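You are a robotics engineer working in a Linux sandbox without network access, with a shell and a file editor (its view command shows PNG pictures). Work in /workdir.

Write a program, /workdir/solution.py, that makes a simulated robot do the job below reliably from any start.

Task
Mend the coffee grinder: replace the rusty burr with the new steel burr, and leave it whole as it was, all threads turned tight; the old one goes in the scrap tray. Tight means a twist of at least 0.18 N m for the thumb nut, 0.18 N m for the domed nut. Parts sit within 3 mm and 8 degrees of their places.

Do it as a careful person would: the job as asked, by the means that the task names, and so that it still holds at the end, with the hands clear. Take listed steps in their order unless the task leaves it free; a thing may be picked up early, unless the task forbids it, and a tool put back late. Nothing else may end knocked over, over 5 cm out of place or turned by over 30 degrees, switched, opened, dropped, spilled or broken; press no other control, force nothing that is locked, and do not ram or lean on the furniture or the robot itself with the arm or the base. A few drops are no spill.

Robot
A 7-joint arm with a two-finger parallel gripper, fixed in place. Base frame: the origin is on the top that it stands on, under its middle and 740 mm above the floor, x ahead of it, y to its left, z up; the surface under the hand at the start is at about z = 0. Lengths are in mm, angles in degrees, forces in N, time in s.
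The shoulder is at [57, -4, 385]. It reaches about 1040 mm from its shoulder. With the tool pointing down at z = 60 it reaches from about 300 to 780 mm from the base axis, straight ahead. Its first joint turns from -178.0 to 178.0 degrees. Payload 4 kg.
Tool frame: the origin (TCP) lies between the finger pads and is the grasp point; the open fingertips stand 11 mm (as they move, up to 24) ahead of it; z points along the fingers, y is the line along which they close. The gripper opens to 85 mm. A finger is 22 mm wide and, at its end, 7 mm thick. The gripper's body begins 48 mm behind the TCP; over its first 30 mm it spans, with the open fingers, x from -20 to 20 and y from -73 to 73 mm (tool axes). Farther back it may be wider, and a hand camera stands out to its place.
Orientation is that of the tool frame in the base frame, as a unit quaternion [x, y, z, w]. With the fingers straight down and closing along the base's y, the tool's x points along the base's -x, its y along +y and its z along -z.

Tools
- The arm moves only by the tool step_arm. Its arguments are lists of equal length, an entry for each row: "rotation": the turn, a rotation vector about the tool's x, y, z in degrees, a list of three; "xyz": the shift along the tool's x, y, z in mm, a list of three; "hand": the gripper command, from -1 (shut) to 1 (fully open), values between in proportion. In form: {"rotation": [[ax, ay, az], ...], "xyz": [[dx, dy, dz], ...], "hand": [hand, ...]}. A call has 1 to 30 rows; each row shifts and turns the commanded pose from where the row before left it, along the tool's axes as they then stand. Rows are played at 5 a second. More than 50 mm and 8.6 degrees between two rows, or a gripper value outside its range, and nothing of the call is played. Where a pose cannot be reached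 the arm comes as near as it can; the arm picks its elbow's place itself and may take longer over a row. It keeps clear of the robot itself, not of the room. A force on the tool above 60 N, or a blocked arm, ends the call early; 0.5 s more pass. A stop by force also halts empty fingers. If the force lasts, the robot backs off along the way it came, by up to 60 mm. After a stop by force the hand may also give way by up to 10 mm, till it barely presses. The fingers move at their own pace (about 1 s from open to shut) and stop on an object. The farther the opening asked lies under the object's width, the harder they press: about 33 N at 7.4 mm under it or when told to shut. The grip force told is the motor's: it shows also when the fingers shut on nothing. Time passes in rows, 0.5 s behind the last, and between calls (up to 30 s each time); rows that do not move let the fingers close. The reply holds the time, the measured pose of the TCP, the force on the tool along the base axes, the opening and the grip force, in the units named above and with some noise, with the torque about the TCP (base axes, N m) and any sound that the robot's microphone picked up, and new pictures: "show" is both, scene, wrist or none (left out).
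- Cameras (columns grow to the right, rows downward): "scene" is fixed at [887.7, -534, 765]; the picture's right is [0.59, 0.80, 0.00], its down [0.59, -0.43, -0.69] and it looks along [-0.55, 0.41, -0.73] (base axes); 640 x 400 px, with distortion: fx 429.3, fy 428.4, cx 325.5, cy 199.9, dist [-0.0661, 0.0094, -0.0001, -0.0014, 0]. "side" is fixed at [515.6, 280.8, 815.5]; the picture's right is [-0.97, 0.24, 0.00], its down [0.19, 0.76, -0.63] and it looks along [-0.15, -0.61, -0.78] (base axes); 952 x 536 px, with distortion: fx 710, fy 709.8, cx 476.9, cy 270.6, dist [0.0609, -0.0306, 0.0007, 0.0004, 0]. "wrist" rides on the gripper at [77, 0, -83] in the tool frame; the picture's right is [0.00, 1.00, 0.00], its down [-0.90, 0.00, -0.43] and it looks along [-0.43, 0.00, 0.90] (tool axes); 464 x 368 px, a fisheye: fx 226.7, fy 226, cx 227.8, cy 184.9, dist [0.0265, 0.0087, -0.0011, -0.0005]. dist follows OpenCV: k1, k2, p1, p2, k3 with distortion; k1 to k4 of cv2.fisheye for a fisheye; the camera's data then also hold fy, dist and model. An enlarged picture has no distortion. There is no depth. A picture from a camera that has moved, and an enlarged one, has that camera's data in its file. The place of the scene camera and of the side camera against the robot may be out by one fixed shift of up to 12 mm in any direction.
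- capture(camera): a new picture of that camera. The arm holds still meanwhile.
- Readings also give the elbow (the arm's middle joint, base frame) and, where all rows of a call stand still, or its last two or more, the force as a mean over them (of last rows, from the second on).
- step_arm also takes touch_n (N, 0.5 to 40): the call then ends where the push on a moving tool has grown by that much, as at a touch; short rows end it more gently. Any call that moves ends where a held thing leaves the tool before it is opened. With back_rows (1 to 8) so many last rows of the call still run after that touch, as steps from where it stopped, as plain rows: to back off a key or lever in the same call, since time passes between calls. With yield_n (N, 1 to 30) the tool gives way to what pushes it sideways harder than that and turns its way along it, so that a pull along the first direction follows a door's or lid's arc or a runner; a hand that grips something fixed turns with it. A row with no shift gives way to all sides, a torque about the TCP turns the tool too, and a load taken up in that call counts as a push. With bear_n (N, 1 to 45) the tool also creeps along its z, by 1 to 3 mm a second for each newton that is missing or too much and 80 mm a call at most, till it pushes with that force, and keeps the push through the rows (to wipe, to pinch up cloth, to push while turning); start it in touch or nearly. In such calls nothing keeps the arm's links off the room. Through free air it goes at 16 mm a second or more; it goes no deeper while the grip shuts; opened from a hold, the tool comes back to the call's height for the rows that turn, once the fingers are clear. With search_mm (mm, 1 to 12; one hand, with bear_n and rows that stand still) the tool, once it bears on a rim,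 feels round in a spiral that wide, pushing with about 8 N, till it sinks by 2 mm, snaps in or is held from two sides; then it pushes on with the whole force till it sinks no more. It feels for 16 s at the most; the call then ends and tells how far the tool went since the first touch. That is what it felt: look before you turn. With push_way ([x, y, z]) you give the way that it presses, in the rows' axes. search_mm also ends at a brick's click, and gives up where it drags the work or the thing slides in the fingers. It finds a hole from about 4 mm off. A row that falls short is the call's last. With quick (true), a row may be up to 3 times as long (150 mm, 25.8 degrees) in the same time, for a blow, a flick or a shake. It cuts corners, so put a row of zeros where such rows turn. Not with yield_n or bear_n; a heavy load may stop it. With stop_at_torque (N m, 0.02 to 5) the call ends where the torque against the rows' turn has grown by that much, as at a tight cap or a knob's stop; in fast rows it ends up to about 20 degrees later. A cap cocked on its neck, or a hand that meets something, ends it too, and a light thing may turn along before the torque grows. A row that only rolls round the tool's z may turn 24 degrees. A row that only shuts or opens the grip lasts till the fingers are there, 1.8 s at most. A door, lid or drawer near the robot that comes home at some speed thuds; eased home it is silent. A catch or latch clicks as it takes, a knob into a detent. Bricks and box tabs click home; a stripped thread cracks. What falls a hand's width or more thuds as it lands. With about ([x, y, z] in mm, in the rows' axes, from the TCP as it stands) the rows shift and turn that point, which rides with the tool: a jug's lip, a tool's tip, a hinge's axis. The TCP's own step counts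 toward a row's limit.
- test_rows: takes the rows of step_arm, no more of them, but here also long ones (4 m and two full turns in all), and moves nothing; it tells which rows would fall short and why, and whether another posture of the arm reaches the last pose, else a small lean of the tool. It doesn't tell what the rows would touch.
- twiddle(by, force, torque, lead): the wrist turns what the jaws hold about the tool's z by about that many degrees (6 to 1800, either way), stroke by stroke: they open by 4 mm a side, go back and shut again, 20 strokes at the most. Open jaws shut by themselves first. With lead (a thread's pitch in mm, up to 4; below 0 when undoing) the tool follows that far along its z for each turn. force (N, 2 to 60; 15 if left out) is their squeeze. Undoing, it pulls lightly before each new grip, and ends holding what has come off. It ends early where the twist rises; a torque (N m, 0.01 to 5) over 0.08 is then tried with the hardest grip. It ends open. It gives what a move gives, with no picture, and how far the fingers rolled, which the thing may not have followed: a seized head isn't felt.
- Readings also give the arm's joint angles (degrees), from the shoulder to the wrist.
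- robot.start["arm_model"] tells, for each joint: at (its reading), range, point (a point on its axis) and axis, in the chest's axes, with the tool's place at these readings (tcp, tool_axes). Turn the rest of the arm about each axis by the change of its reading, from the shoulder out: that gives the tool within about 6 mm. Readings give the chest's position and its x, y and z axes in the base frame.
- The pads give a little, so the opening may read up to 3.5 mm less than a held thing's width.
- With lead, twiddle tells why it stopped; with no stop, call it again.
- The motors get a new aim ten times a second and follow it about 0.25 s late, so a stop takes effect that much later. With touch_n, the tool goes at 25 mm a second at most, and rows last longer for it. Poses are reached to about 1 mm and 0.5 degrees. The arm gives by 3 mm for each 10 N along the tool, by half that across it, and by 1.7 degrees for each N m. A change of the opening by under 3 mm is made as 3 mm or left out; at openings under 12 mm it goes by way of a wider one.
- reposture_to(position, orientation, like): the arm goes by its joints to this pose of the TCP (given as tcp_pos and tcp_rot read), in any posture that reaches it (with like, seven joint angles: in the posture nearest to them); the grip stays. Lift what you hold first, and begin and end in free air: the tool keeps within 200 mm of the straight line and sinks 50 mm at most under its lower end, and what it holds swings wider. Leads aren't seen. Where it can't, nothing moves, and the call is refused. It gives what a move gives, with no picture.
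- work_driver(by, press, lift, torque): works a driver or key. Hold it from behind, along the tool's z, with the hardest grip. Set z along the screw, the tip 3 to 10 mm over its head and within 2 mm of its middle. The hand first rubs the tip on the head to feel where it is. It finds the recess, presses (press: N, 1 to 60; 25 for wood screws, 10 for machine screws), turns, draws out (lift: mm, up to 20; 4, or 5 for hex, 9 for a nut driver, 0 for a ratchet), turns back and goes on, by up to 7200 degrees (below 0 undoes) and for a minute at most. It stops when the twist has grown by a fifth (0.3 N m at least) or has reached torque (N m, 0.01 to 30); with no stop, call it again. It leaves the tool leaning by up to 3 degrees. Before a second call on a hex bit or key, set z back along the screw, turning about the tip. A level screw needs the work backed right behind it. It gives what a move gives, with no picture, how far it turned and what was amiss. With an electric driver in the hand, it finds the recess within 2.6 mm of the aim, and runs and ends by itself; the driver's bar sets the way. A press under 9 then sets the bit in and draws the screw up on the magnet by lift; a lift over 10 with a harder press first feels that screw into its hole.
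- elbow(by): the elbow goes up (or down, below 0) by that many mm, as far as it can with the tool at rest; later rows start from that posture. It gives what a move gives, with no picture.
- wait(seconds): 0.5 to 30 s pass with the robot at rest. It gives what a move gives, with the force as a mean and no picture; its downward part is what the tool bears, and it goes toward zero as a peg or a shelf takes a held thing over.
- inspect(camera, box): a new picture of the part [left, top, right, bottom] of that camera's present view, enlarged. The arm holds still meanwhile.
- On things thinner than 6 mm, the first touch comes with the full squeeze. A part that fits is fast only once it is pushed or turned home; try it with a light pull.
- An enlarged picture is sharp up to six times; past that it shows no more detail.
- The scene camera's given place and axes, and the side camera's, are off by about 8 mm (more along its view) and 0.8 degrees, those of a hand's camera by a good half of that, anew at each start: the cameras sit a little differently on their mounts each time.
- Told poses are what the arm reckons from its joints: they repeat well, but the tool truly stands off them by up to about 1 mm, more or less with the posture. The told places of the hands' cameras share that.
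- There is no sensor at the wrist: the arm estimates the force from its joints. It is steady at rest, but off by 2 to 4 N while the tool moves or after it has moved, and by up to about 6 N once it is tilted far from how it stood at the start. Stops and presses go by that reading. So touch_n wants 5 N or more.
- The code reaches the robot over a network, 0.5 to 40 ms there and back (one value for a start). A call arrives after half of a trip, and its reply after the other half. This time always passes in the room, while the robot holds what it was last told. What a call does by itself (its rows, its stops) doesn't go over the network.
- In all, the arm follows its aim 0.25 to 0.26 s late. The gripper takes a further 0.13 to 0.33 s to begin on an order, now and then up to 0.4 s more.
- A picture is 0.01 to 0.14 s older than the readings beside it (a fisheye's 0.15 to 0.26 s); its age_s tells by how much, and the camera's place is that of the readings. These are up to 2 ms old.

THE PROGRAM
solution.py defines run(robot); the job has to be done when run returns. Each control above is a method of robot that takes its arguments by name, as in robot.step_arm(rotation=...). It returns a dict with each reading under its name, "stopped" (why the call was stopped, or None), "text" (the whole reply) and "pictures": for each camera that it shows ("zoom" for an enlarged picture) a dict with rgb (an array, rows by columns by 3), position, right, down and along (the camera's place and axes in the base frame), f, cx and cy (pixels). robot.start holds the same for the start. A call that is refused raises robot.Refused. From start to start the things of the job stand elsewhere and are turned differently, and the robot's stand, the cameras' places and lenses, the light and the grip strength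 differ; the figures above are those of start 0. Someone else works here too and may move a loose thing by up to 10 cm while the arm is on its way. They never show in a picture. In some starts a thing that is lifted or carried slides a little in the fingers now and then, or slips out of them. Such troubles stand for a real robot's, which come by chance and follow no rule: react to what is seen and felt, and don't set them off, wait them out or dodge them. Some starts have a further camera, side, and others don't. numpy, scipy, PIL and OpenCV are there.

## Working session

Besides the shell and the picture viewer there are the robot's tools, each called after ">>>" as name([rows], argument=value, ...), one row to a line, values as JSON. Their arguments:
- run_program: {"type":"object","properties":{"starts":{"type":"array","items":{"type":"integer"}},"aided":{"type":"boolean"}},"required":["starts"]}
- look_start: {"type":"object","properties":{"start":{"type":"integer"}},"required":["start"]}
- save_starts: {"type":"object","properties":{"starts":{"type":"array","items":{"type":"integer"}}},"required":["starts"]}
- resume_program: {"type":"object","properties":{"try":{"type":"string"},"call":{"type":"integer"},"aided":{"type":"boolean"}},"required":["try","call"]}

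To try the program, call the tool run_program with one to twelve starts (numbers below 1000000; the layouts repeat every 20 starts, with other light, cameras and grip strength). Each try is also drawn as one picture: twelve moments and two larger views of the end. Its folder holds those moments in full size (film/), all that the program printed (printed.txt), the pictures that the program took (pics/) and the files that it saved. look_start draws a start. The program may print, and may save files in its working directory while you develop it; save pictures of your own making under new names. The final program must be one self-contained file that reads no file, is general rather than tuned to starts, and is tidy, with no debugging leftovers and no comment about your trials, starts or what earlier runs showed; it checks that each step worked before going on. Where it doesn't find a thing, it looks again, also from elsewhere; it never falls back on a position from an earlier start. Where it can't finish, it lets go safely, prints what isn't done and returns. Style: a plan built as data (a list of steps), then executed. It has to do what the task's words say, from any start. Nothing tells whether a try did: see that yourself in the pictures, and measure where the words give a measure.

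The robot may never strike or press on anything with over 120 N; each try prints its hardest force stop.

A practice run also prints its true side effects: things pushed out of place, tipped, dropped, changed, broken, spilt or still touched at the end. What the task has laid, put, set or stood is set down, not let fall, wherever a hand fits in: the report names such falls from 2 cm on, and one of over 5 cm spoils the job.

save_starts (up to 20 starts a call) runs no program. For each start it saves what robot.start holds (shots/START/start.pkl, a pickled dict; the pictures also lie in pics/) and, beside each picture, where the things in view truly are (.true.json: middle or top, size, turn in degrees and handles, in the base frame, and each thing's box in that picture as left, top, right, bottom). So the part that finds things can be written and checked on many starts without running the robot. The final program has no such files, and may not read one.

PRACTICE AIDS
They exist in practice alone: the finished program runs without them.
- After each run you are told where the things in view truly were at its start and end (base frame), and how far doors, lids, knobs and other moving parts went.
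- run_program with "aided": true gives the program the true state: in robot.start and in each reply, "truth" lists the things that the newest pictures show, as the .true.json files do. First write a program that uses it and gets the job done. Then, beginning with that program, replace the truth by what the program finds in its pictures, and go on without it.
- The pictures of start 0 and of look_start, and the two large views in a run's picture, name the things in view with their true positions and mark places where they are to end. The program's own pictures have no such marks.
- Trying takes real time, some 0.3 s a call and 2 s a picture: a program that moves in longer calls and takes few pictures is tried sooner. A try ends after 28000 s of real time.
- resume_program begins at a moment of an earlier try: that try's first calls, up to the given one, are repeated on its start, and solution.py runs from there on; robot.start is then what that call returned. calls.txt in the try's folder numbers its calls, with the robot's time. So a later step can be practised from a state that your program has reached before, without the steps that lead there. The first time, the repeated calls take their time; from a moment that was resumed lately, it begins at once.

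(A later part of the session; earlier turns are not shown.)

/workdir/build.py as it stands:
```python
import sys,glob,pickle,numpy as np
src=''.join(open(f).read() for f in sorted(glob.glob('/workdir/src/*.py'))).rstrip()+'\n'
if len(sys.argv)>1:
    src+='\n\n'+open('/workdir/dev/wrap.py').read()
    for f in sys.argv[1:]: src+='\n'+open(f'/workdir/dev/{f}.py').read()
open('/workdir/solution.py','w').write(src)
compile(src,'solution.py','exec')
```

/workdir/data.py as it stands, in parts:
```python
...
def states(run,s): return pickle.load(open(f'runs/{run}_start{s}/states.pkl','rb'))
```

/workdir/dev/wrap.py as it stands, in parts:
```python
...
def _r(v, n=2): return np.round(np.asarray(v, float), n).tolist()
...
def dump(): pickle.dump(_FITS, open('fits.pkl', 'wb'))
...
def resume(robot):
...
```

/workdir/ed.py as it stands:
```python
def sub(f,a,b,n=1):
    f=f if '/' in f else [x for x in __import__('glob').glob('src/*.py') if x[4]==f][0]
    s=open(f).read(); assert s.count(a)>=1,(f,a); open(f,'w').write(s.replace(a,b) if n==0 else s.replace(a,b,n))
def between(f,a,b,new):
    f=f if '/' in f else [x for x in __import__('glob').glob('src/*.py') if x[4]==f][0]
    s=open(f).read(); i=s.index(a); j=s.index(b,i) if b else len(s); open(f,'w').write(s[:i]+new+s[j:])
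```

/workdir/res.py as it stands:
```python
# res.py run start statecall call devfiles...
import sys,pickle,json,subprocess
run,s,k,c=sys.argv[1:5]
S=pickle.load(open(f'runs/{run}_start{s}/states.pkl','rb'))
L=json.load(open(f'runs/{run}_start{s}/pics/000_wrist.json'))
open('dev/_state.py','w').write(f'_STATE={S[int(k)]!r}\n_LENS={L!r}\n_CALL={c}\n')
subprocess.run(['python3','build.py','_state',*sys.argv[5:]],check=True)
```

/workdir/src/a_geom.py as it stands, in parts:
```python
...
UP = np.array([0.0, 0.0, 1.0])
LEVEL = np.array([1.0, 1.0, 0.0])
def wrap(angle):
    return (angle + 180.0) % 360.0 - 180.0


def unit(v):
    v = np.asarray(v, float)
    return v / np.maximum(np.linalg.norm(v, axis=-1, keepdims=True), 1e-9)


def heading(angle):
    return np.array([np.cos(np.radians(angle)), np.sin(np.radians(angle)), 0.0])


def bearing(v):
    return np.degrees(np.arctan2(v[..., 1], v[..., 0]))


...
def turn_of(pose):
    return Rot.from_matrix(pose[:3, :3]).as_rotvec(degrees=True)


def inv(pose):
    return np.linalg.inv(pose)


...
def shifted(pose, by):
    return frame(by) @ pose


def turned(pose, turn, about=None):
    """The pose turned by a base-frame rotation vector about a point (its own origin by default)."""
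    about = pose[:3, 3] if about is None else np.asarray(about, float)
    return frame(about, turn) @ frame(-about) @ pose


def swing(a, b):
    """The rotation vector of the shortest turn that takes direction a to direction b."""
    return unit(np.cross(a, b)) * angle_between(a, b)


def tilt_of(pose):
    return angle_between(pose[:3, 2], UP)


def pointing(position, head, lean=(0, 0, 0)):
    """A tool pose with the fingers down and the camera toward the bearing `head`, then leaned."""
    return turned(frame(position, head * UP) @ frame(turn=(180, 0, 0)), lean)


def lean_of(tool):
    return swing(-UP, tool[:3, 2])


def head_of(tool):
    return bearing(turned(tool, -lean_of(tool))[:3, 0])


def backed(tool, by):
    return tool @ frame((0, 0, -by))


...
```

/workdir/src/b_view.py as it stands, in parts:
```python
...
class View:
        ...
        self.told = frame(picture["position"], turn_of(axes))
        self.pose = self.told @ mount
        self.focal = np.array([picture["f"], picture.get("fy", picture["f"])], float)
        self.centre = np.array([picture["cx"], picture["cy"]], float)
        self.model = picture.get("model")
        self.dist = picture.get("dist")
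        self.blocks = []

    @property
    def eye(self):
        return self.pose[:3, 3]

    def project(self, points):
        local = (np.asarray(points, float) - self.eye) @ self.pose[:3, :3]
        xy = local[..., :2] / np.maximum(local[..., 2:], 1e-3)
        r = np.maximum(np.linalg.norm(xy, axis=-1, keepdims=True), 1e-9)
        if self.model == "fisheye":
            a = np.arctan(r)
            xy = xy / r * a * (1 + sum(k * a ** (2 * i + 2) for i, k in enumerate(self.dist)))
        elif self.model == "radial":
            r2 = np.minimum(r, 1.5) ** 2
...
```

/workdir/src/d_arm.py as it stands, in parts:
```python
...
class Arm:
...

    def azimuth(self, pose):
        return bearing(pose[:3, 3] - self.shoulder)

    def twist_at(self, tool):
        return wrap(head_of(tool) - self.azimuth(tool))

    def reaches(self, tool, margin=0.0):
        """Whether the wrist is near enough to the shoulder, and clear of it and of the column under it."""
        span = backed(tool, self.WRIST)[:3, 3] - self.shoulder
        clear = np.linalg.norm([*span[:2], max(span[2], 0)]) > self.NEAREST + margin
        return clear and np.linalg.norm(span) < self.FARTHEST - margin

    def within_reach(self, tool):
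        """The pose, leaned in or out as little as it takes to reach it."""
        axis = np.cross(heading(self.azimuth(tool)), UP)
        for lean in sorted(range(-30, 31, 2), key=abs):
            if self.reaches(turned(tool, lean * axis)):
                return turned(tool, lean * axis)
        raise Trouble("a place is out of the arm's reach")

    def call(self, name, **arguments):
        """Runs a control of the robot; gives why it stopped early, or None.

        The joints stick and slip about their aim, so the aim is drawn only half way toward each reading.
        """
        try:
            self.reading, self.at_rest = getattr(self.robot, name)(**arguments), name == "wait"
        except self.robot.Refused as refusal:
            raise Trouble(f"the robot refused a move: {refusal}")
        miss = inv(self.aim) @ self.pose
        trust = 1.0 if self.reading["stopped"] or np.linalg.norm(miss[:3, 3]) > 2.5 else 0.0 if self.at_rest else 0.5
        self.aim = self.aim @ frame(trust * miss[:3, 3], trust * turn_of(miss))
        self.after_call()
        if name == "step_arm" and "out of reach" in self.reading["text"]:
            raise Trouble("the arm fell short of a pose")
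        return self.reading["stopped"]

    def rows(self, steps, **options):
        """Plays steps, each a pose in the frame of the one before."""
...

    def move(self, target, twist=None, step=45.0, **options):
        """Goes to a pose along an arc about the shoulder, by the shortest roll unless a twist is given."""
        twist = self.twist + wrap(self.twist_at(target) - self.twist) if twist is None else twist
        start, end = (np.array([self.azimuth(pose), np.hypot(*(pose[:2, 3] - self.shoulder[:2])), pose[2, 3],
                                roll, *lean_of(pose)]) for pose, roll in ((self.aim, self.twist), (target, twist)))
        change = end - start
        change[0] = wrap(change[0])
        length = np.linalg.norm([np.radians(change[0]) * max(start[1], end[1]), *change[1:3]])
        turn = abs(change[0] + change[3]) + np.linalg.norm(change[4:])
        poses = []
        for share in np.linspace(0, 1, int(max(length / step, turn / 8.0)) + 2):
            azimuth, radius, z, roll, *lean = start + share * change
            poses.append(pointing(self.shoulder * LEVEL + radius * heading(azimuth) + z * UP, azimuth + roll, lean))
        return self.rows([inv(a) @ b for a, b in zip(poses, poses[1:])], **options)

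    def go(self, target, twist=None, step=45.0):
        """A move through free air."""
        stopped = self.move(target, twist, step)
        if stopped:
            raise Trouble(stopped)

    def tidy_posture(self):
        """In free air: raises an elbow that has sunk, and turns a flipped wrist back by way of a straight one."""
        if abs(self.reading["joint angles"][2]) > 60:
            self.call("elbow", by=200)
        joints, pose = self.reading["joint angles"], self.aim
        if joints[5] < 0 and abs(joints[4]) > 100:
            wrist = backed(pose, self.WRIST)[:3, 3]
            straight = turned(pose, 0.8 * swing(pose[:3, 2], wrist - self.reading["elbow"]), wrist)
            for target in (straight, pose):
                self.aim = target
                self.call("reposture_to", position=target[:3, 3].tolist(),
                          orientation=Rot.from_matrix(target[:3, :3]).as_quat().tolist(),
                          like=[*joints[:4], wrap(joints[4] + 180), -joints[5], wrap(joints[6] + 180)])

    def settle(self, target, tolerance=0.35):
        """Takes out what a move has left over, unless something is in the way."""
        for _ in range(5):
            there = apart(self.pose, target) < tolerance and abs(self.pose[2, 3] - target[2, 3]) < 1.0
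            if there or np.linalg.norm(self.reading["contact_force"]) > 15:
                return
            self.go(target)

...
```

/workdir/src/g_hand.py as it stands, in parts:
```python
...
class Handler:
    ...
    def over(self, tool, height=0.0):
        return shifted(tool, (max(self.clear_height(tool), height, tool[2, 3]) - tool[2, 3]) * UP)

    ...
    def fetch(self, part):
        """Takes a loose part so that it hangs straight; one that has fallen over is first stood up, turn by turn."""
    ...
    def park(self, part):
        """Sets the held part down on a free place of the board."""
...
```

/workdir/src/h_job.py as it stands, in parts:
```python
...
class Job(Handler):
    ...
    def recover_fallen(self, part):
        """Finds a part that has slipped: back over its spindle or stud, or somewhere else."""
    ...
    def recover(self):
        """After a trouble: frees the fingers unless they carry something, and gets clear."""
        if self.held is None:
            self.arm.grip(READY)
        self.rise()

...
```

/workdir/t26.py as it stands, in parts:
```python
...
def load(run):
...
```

```bash
cd /workdir && grep -c "reposture_to" runs/02[0-9]_*/log.txt | grep -v ":0"; grep -c "joint . at its end" runs/02[0-9]_*/log.txt | grep -v ":0"; python3 -c "
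import pickle
print(list(pickle.load(open('runs/029_start10/states.pkl','rb'))))
print(list(pickle.load(open('runs/029_start13/states.pkl','rb'))))"; grep "^226 \|^227 " runs/029_start10/log.txt | cut -c200-600; cat ed.py
```

```text
runs/022_start2/log.txt:1
runs/023_start2/log.txt:2
runs/024_start46/log.txt:2
runs/029_start10/log.txt:2
runs/021_start2/log.txt:2
runs/029_start13/log.txt:3
[60, 171, 221, 251, 277, 340, 362]
[108, 208, 437, 458, 546, 651, 707, 842, 944, 987, 1063, 1113, 1154, 1230, 1281, 1305]
749084,0.18000772460560133],'like': [-101.1,38.9,-46.3,104.9,35.5,51.5,-96.5]} p=[366.3,-531.3,293.8] h=-134.7 l=[-25.7,-33.4] F=[0.7,-0.1,-1.3] T=0.21 o=38.4 q=-47.4,-97.3 
68601124,3.6617797078103077e-07],'like': [-101.1,38.9,-46.3,104.9,35.5,51.5,-96.5]} p=[201.1,-406.0,213.8] h=-134.5 l=[-0.4,-0.0] F=[-0.5,0.3,-0.7] T=0.04 o=38.4 q=-43.7,-94.4 
def sub(f,a,b,n=1):
    f=f if '/' in f else [x for x in __import__('glob').glob('src/*.py') if x[4]==f][0]
    s=open(f).read(); assert s.count(a)>=1,(f,a); open(f,'w').write(s.replace(a,b) if n==0 else s.replace(a,b,n))
def between(f,a,b,new):
    f=f if '/' in f else [x for x in __import__('glob').glob('src/*.py') if x[4]==f][0]
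    s=open(f).read(); i=s.index(a); j=s.index(b,i) if b else len(s); open(f,'w').write(s[:i]+new+s[j:])
```

```bash
cd /workdir && cat > /tmp/e1.py <<'EOF'
from ed import *
sub('d','''        except self.robot.Refused as refusal:
            raise''','''        except self.robot.Refused as refusal:
            self.aim = self.pose
            raise''')
between('d','    def reaches(self','    def within_reach','''    def wrist(self, tool):
        """Where the wrist stands, from the shoulder."""
        return backed(tool, self.WRIST)[:3, 3] - self.shoulder

    def reaches(self, tool, margin=0.0):
        """Whether the wrist is near enough to the shoulder, and clear of it and of the column under it."""
        wrist = self.wrist(tool)
        clear = np.linalg.norm([*wrist[:2], max(wrist[2], 0)]) > self.NEAREST + margin
        return clear and np.linalg.norm(wrist) < self.FARTHEST - margin

''')
between('d','    def move(self','    def go(self','''    def move(self, target, twist=None, step=45.0, **options):
        """Goes to a pose, the wrist on an arc about the shoulder, by the shortest roll unless a twist is given."""
        roll = wrap(self.twist_at(target) - self.twist) if twist is None else twist - self.twist
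        start, end = (np.array([bearing(self.wrist(pose)), np.hypot(*self.wrist(pose)[:2]), pose[2, 3],
                                head_of(pose), *lean_of(pose)]) for pose in (self.aim, target))
        change = end - start
        change[0], change[3] = wrap(change[0]), roll + wrap(self.azimuth(target) - self.azimuth(self.aim))

        def steps(count):
            poses = []
            for azimuth, radius, z, head, *lean in np.linspace(start, start + change, count + 1):
                tool = pointing(z * UP, head, lean)
                poses.append(shifted(tool, radius * heading(azimuth) - self.wrist(tool) * LEVEL))
            return [inv(a) @ b for a, b in zip(poses, poses[1:])]

        longest = max(max(np.linalg.norm(tenth[:3, 3]) / step, np.linalg.norm(turn_of(tenth)) / 8) for tenth in steps(10))
        return self.rows(steps(int(10 * longest) + 1), **options)

''')
EOF
PYTHONPATH=/workdir python3 /tmp/e1.py
cat > dev/e10.py <<'EOF'
def run(robot):
    job = resume(robot); arm = job.arm
    arm.hand = 21.5 / 42.5 - 1
    def flip(target, like, tag):
        arm.aim = target
        try:
            arm.call("reposture_to", position=target[:3, 3].tolist(), orientation=Rot.from_matrix(target[:3, :3]).as_quat().tolist(), like=like)
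            print(tag, 'ok', arm.reading['joint angles'], arm.reading['tcp_pos'], arm.reading['time_s']); return True
        except Trouble as e: print(tag, e); return False
    try:
        for out in (0, 60, 120, 180):
            if out: arm.go(shifted(arm.aim, 60 * heading(arm.azimuth(arm.aim))))
            joints, pose = arm.reading['joint angles'], arm.aim; print(out, joints)
            like = [*joints[:4], wrap(joints[4] + 180), -joints[5], wrap(joints[6] + 180)]
            wrist = backed(pose, arm.WRIST)[:3, 3]
            for share in (0.8, 1.0, 0.5):
                straight = turned(pose, share * swing(pose[:3, 2], wrist - arm.reading["elbow"]), wrist)
                if flip(straight, like, f'share {share} {_r(straight[:3,3],0)}'):
                    flip(pose, like, 'back'); return
    except Exception: print(traceback.format_exc()[-500:])
EOF
python3 res.py 029 10 171 212 e10
```

```text
(no output)
```

>>> resume_program(try="029_start10", call=212, aided=true)

```text
start 10: the program ran to its end; ended at 334 s after 15 calls; force stops 0; side effects: mend dome is still touched; picture: runs/030_start10/film.png
truly, at the start (base frame, mm): new steel burr middle [1.0, -268.0, 30.0], turned 34.0 degrees; bridge bar middle [202.0, -407.0, 119.0], turned -45.0 degrees; grinder crank middle [176.0, -432.0, 150.0], turned -45.0 degrees; thumb nut middle [158.0, -363.0, 132.0], turned -45.0 degrees; thumb nut middle [245.0, -450.0, 132.0], turned -45.0 degrees; domed nut middle [202.0, -407.0, 160.0], turned -45.0 degrees; rusty burr middle [202.0, -407.0, 90.0], turned -45.0 degrees; mend scrap top [328.0, -492.0, 13.0], turned 22.0 degrees; blue coffee grinder middle [202.0, -407.0, 85.0], turned -45.0 degrees; grey project board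 middle [187.0, -421.0, 5.0], turned -45.0 degrees
truly, at the end (base frame, mm): new steel burr middle [3.0, -269.0, 30.0], turned 34.0 degrees; bridge bar middle [211.0, -408.0, 119.0], turned -49.0 degrees; grinder crank middle [183.0, -431.0, 150.0], turned -50.0 degrees; thumb nut middle [171.0, -361.0, 132.0], turned -49.0 degrees; thumb nut middle [252.0, -455.0, 132.0], turned -49.0 degrees; domed nut middle [101.0, -484.0, 201.0], turned 166.0 degrees; rusty burr middle [212.0, -408.0, 90.0], turned -49.0 degrees; mend scrap top [330.0, -493.0, 13.0], turned 22.0 degrees; blue coffee grinder middle [211.0, -408.0, 85.0], turned -49.0 degrees; grey project board middle [189.0, -421.0, 5.0], turned -45.0 degrees; scrap tray middle [330.0, -493.0, 21.0], turned 22.0 degrees
0 [-127.8, 20.2, -45.0, 133.0, -159.5, -28.0, 23.1]
share 0.8 [128.0, -404.0, 257.0] the robot refused a move: it found no way there; nothing moved
share 1.0 [138.0, -428.0, 274.0] the robot refused a move: it found no way there; nothing moved
share 0.5 [112.0, -365.0, 237.0] the robot refused a move: it found no way there; nothing moved
60 [-123.3, 26.9, -43.4, 122.9, -154.9, -33.3, 18.9]
share 0.8 [149.0, -478.0, 269.0] the robot refused a move: it found no way there; nothing moved
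share 1.0 [162.0, -503.0, 292.0] the robot refused a move: it found no way there; nothing moved
share 0.5 [127.0, -435.0, 243.0] the robot refused a move: it found no way there; nothing moved
120 [-118.8, 32.8, -41.3, 112.3, -153.4, -38.8, 18.6]
share 0.8 [162.0, -555.0, 283.0] the robot refused a move: it found no way there; nothing moved
share 1.0 [176.0, -583.0, 312.0] the robot refused a move: it found no way there; nothing moved
share 0.5 [138.0, -507.0, 248.0] the robot refused a move: it found no way there; nothing moved
180 [-115.1, 38.5, -39.9, 101.1, -152.4, -44.7, 19.3]
share 0.8 [173.0, -634.0, 300.0] the robot refused a move: it found no way there; nothing moved
share 1.0 [187.0, -664.0, 336.0] the robot refused a move: it found no way there; nothing moved
share 0.5 [147.0, -581.0, 256.0] the robot refused a move: it found no way there; nothing moved
```

```bash
cd /workdir && cat > /tmp/e2.py <<'EOF'
from ed import *
between('d','    def tidy_posture','    def settle','''    def swivel(self, turn):
        """Turns the hand about the wrist by a base-frame rotation vector."""
        count = int(np.linalg.norm(turn) / 8) + 1
        self.rows([inv(self.aim) @ turned(self.aim, turn / count, self.shoulder + self.wrist(self.aim))] * count)

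    def tidy_posture(self):
        """In free air: raises an elbow that has sunk, and turns back a wrist that has flipped over."""
        if abs(self.reading["joint angles"][2]) > 60:
            self.call("elbow", by=200)
        (forearm_roll, wrist_bend), pose = self.reading["joint angles"][4:6], self.aim
        if wrist_bend < 0 and abs(forearm_roll) > 100:
            self.swivel(forearm_roll * self.forearm)
            self.swivel(2 * swing(self.aim[:3, 2], self.forearm))
            self.go(pose, self.twist_at(pose))

''')
sub('d','''    def azimuth(self, pose):''','''    @property
    def forearm(self):
        return unit(self.shoulder + self.wrist(self.aim) - self.reading["elbow"])

    def azimuth(self, pose):''')
EOF
PYTHONPATH=/workdir python3 /tmp/e2.py
cat > dev/e10.py <<'EOF'
def run(robot):
    job = resume(robot); arm = job.arm
    arm.hand = 21.5 / 42.5 - 1
    arm.after_call = lambda: print(arm.reading['time_s'], arm.reading['joint angles'], arm.reading['tcp_pos'], arm.reading['stopped'])
    try:
        arm.tidy_posture()
    except Exception: print(traceback.format_exc()[-500:])
EOF
python3 res.py 029 10 171 212 e10
```

```text
(no output)
```

>>> resume_program(try="029_start10", call=212, aided=true)

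```text
start 10: the program ran to its end; ended at 342 s after 3 calls; force stops 0; side effects: mend dome is still touched; picture: runs/031_start10/film.png
truly, at the start (base frame, mm): new steel burr middle [1.0, -268.0, 30.0], turned 34.0 degrees; bridge bar middle [202.0, -407.0, 119.0], turned -45.0 degrees; grinder crank middle [176.0, -432.0, 150.0], turned -45.0 degrees; thumb nut middle [158.0, -363.0, 132.0], turned -45.0 degrees; thumb nut middle [245.0, -450.0, 132.0], turned -45.0 degrees; domed nut middle [202.0, -407.0, 160.0], turned -45.0 degrees; rusty burr middle [202.0, -407.0, 90.0], turned -45.0 degrees; mend scrap top [328.0, -492.0, 13.0], turned 22.0 degrees; blue coffee grinder middle [202.0, -407.0, 85.0], turned -45.0 degrees; grey project board middle [187.0, -421.0, 5.0], turned -45.0 degrees
truly, at the end (base frame, mm): new steel burr middle [3.0, -269.0, 30.0], turned 34.0 degrees; bridge bar middle [211.0, -408.0, 119.0], turned -49.0 degrees; grinder crank middle [183.0, -431.0, 150.0], turned -50.0 degrees; thumb nut middle [171.0, -361.0, 132.0], turned -49.0 degrees; thumb nut middle [252.0, -455.0, 132.0], turned -49.0 degrees; domed nut middle [88.0, -304.0, 201.0], turned 166.0 degrees; rusty burr middle [212.0, -408.0, 90.0], turned -49.0 degrees; mend scrap top [330.0, -493.0, 13.0], turned 22.0 degrees; blue coffee grinder middle [211.0, -408.0, 85.0], turned -49.0 degrees; grey project board middle [189.0, -421.0, 5.0], turned -45.0 degrees; scrap tray middle [330.0, -493.0, 21.0], turned 22.0 degrees
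335.5 [-128.9, 20.5, -45.9, 133.0, 3.3, -28.5, 19.6] [122.6, -532.9, 381.6] None
337.7 [-131.2, 21.7, -49.3, 132.9, 2.5, 28.8, 20.6] [135.0, -280.3, 227.0] None
342.4 [-88.3, 14.1, 4.0, 134.1, -14.0, 27.3, -120.2] [81.2, -297.6, 218.7] None
```

```bash
cd /workdir && cat > dev/e11.py <<'EOF'
def run(robot):
    job = resume(robot); p = job.things['crank']
    try:
        job.recover(); job.recover_fallen(p); job.fetch(p); job.park(p); print(tilt_of(p.pose))
    except Exception: print(traceback.format_exc()[-500:])
    dump()
EOF
python3 res.py 029 13 458 458 full e11
```

```text
(no output)
```

>>> resume_program(try="029_start13", call=458, aided=true)

```text
start 13: the program ran to its end; ended at 993 s after 94 calls; force stops 0; side effects: none; picture: runs/032_start13/film.png
truly, at the start (base frame, mm): new steel burr middle [349.0, -162.0, 30.0], turned 173.0 degrees; bridge bar middle [380.0, -45.0, 119.0], turned 0.0 degrees; grinder crank middle [380.0, -82.0, 150.0], turned 0.0 degrees; thumb nut middle [318.0, -45.0, 132.0], turned 0.0 degrees; thumb nut middle [442.0, -45.0, 132.0], turned 0.0 degrees; domed nut middle [380.0, -45.0, 160.0], turned 0.0 degrees; rusty burr middle [380.0, -45.0, 90.0], turned 0.0 degrees; mend scrap top [552.0, -25.0, 13.0], turned -4.0 degrees; blue coffee grinder middle [380.0, -45.0, 85.0], turned 0.0 degrees; grey project board middle [380.0, -65.0, 5.0], turned 0.0 degrees
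truly, at the end (base frame, mm): new steel burr middle [231.0, -149.0, 30.0], turned 168.0 degrees; bridge bar middle [379.0, -47.0, 119.0], turned 2.0 degrees; grinder crank middle [279.0, 62.0, 26.0], turned 92.0 degrees; thumb nut middle [317.0, -49.0, 132.0], turned 2.0 degrees; thumb nut middle [441.0, -45.0, 132.0], turned 2.0 degrees; domed nut middle [329.0, -186.0, 19.0], turned -105.0 degrees; rusty burr middle [379.0, -47.0, 90.0], turned 2.0 degrees; mend scrap top [552.0, -26.0, 13.0], turned -4.0 degrees; blue coffee grinder middle [379.0, -47.0, 85.0], turned 2.0 degrees; grey project board middle [380.0, -65.0, 5.0], turned 0.0 degrees; scrap tray middle [552.0, -26.0, 21.0], turned -4.0 degrees
16.312667570158204
```

```bash
cd /workdir && grep -E "^[0-9]+ t=|!!" runs/032_start13/log.txt | grep -v "rest<shoot" | cut -c1-190 | head -60
```

```text
459 t=791.4 grip<recover n=2  p=[285.0,47.8,211.2] h=-17.5 l=[-0.5,12.6] F=[0.4,0.5,-0.2] T=0.05 o=38.2 q=-34.9,-45.1 
460 t=792.9 go<travel<look_down_on n=4  p=[378.5,-47.2,203.7] h=-8.4 l=[-0.0,-0.1] F=[-2.1,1.4,0.5] T=0.09 o=38.2 q=-33.8,-24.8 
464 t=795.5 go<travel<look_down_on n=3  p=[288.8,0.3,289.9] h=-0.1 l=[-0.0,0.0] F=[1.0,-2.2,0.4] T=0.02 o=38.2 q=-47.0,1.0 
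469 t=823.5 go<travel<look_down_on n=16  p=[309.8,-132.1,205.4] h=-128.4 l=[0.2,0.2] F=[-1.2,-0.3,-0.3] T=0.13 o=38.2 q=-14.5,-109.8 
472 t=830.3 go<travel<look_down_on n=26  p=[308.8,-131.8,205.1] h=72.0 l=[0.1,-0.1] F=[-1.5,1.2,-0.9] T=0.05 o=38.2 q=-70.3,44.4 
473 t=832.4 tidy_posture<travel<look_down_on elbow {'by': 200} p=[309.0,-131.8,205.2] h=72.0 l=[0.1,-0.1] F=[-1.0,1.1,-2.1] T=0.03 o=38.2 q=-34.3,76.3 ['out of reach,approached as far as the
476 t=836.6 go<travel<look_down_on n=13  p=[309.0,-132.1,205.0] h=-28.1 l=[0.0,0.1] F=[-0.9,0.9,0.7] T=0.03 o=38.2 q=-5.9,-3.7 
479 t=856.2 go<travel<pick n=13  p=[237.2,-138.4,213.2] h=54.7 l=[28.6,-41.9] F=[1.7,-0.7,-1.1] T=0.14 o=38.2 q=-70.8,107.8 
480 t=860.0 tidy_posture<travel<pick elbow {'by': 200} p=[236.7,-138.8,212.9] h=54.5 l=[28.7,-41.7] F=[1.1,-1.0,-1.2] T=0.25 o=38.2 q=-61.4,128.3 ['out of reach,approached as far as the arm 
481 t=860.9 grip<pick<fetch n=2  p=[236.7,-138.8,212.9] h=54.5 l=[28.7,-41.7] F=[1.1,-1.1,-1.0] T=0.25 o=38.2 q=-61.4,128.3 
484 t=863.5 go<pick<fetch n=4  p=[235.3,-134.8,67.5] h=55.2 l=[26.9,-44.7] F=[0.0,-0.2,1.4] T=0.1 o=38.2 q=-38.9,136.3 
487 t=865.5 go<pick<fetch n=1  p=[248.1,-131.1,63.4] h=54.5 l=[27.9,-42.2] F=[1.0,0.2,2.6] T=0.07 o=38.2 q=-38.3,133.1 
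488 t=867.2 reach_down<pick<fetch n=6 {'touch_n': 9} p=[266.5,-118.1,45.5] h=54.5 l=[27.9,-42.4] F=[2.7,-0.8,2.8] T=0.38 o=38.2 q=-35.9,132.6 
491 t=869.2 go<settle<pick n=1  p=[265.3,-118.9,46.8] h=54.5 l=[27.6,-41.8] F=[1.5,0.6,1.0] T=0.16 o=38.2 q=-35.8,132.3 
492 t=871.3 grip<close_on<pick n=2  p=[265.3,-118.9,46.8] h=54.5 l=[27.6,-41.8] F=[1.7,0.6,1.2] T=0.19 o=23.8 q=-35.8,132.3 
493 t=872.4 go<pick<fetch n=2  p=[235.8,-138.3,75.6] h=54.5 l=[27.5,-41.8] F=[1.1,-0.5,-1.0] T=0.11 o=23.8 q=-40.1,132.3 
494 t=874.3 go<rise<park n=6  p=[235.8,-136.9,222.4] h=54.5 l=[27.5,-41.8] F=[1.6,-1.8,-0.7] T=0.3 o=23.8 q=-64.0,127.1 
495 t=882.8 go<travel<park n=30  p=[479.1,-104.6,222.0] h=-42.6 l=[-26.2,-3.9] F=[-0.8,0.4,-3.1] T=0.04 o=23.8 q=48.8,-37.9 
496 t=885.9 go<travel<park n=13  p=[308.9,105.3,220.9] h=-85.2 l=[-49.2,13.0] F=[1.7,0.5,-2.7] T=-0.17 o=23.8 q=63.7,-98.5 
497 t=888.6 tidy_posture<travel<park elbow {'by': 200} p=[309.5,104.9,220.9] h=-85.2 l=[-49.1,13.1] F=[1.6,2.6,-3.5] T=-0.02 o=23.8 q=7.9,-141.1 ['out of reach,approached as far as the arm c
500 t=891.3 go<set_down<park n=4  p=[309.6,104.7,77.3] h=-85.2 l=[-49.1,13.1] F=[0.1,-0.5,-3.2] T=0.12 o=23.8 q=6.9,-146.5 
503 t=893.4 go<set_down<park n=2  p=[300.0,69.7,66.5] h=-84.8 l=[-47.2,13.1] F=[0.3,2.5,-3.6] T=0.21 o=23.8 q=8.1,-146.3 
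504 t=896.9 set_down<park<fetch n=23 {'touch_n': 6} p=[300.0,70.3,47.1] h=-84.7 l=[-47.3,13.2] F=[-1.8,1.3,-1.7] T=0.37 o=23.8 q=8.2,-146.5 ["stopped in row 15: the force on the tool changed
505 t=898.5 grip<let_go<set_down n=2  p=[300.0,70.4,47.0] h=-84.8 l=[-47.1,12.9] F=[-1.8,0.5,-2.6] T=0.38 o=38.2 q=8.4,-146.7 
506 t=899.8 go<set_down<park n=4  p=[308.9,103.2,76.9] h=-84.8 l=[-47.1,12.9] F=[-0.2,0.2,-3.6] T=0.06 o=38.2 q=7.5,-145.1 
507 t=901.6 go<rise<travel n=6  p=[308.9,103.1,212.2] h=-84.8 l=[-46.8,12.8] F=[0.1,4.5,-3.1] T=0.16 o=38.2 q=7.7,-140.5 
508 t=905.0 go<travel<look_down_on n=14  p=[244.5,46.2,290.2] h=13.9 l=[0.1,0.0] F=[-0.4,0.5,-0.3] T=0.06 o=38.2 q=-4.7,1.6 
513 t=935.0 go<travel<look_down_on n=13  p=[258.8,52.0,203.8] h=-85.5 l=[-0.9,3.9] F=[-0.4,-0.4,0.1] T=0.1 o=38.2 q=-0.3,-99.4 
516 t=941.9 go<travel<look_down_on n=26  p=[260.0,52.6,204.6] h=115.0 l=[-1.0,4.0] F=[-0.3,0.8,-2.0] T=-0.02 o=38.2 q=-49.3,70.4 
519 t=946.1 go<travel<look_down_on n=13  p=[259.4,52.2,203.8] h=14.8 l=[-1.1,3.9] F=[0.6,-0.3,0.0] T=0.04 o=38.2 q=-20.7,-10.9 
522 t=962.0 go<travel<pick n=2  p=[236.9,45.3,207.9] h=17.3 l=[-4.5,15.2] F=[1.9,1.6,-0.5] T=-0.07 o=38.2 q=-21.1,-8.9 
523 t=963.0 grip<pick<fetch n=2  p=[236.9,45.2,207.8] h=17.3 l=[-4.6,15.2] F=[1.8,1.6,-0.4] T=-0.07 o=38.2 q=-21.1,-9.0 
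526 t=965.5 go<pick<fetch n=3  p=[238.7,45.3,79.8] h=17.2 l=[-4.6,17.2] F=[0.4,0.0,-1.8] T=-0.04 o=38.2 q=-8.4,-18.7 
529 t=967.5 go<pick<fetch n=1  p=[232.6,43.7,64.4] h=16.7 l=[-3.6,15.9] F=[0.4,1.3,1.6] T=0.1 o=38.2 q=-5.0,-19.6 
530 t=969.2 reach_down<pick<fetch n=6 {'touch_n': 9} p=[225.2,42.6,38.5] h=17.2 l=[-4.2,15.4] F=[-1.6,-0.2,0.0] T=0.04 o=38.2 q=-0.6,-20.2 
533 t=971.2 go<settle<pick n=1  p=[226.0,41.8,37.5] h=17.2 l=[-4.2,15.4] F=[-0.2,1.2,-0.1] T=0.07 o=38.2 q=-0.5,-20.0 
534 t=972.0 go<settle<pick n=1  p=[225.7,41.8,37.4] h=17.2 l=[-4.2,15.4] F=[-0.4,1.1,-0.2] T=0.05 o=38.2 q=-0.4,-20.1 
535 t=972.7 go<settle<pick n=1  p=[225.8,42.5,38.0] h=16.8 l=[-4.0,15.1] F=[0.2,0.2,-1.5] T=-0.02 o=38.2 q=-0.3,-20.2 
536 t=973.5 go<settle<pick n=1  p=[224.7,41.9,37.9] h=16.9 l=[-4.0,15.2] F=[0.8,0.1,-2.1] T=0.04 o=38.2 q=-0.2,-20.1 
537 t=974.2 go<settle<pick n=1  p=[224.7,42.0,37.9] h=16.9 l=[-3.9,15.2] F=[0.8,0.1,-2.2] T=0.04 o=38.2 q=-0.2,-20.1 
538 t=976.1 grip<close_on<pick n=2  p=[225.6,42.4,37.7] h=16.8 l=[-4.0,15.2] F=[0.6,0.3,-2.6] T=-0.01 o=21.8 q=-0.4,-20.2 
539 t=977.0 go<pick<fetch n=2  p=[236.7,45.3,81.6] h=16.9 l=[-4.0,15.3] F=[0.4,-0.6,-2.5] T=-0.07 o=21.8 q=-6.9,-19.2 
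540 t=978.9 go<rise<park n=6  p=[237.4,45.4,212.2] h=17.0 l=[-3.9,15.7] F=[2.0,0.8,-1.8] T=-0.03 o=21.8 q=-24.2,-8.8 
541 t=980.7 go<travel<park n=2  p=[257.0,61.5,211.0] h=1.9 l=[-0.3,15.8] F=[-0.5,0.4,-1.1] T=0.09 o=21.8 q=-21.2,-18.1 
544 t=983.1 go<set_down<park n=3  p=[256.0,61.2,81.5] h=1.7 l=[-0.7,15.6] F=[0.1,0.4,0.0] T=0.11 o=21.8 q=-10.0,-25.9 
547 t=985.3 go<set_down<park n=2  p=[242.2,60.5,55.0] h=1.7 l=[-0.2,12.6] F=[0.0,0.7,0.5] T=0.03 o=21.8 q=-4.4,-27.3 
548 t=988.8 set_down<park n=23 {'touch_n': 6} p=[243.0,61.0,39.0] h=1.7 l=[-0.5,12.3] F=[0.0,1.5,1.3] T=0.08 o=21.8 q=-2.6,-27.4 ["stopped in row 15: the force on the tool changed by as much
549 t=990.3 grip<let_go<set_down n=2  p=[243.0,61.0,38.9] h=1.7 l=[-0.5,12.3] F=[0.1,1.5,1.0] T=0.08 o=38.2 q=-2.6,-27.4 
550 t=991.7 go<set_down<park n=4  p=[252.8,61.1,83.4] h=1.7 l=[-0.5,12.2] F=[0.5,1.4,-1.6] T=0.0 o=38.2 q=-7.3,-26.8 
```

```bash
cd /workdir && awk 'length>120{print FILENAME": "FNR}' src/*.py; python3 - <<'EOF'
import sys; sys.path.insert(0,'/workdir')
from ed import *
sub('d','''        longest = max(max(np.linalg.norm(tenth[:3, 3]) / step, np.linalg.norm(turn_of(tenth)) / 8) for tenth in steps(10))
        return self.rows(steps(int(10 * longest) + 1), **options)''','''        tenths = [(np.linalg.norm(tenth[:3, 3]) / step, np.linalg.norm(turn_of(tenth)) / 8) for tenth in steps(10)]
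        return self.rows(steps(int(10 * np.max(tenths)) + 1), **options)''')
EOF
python3 build.py full
```

```text
src/d_arm.py: 131
```

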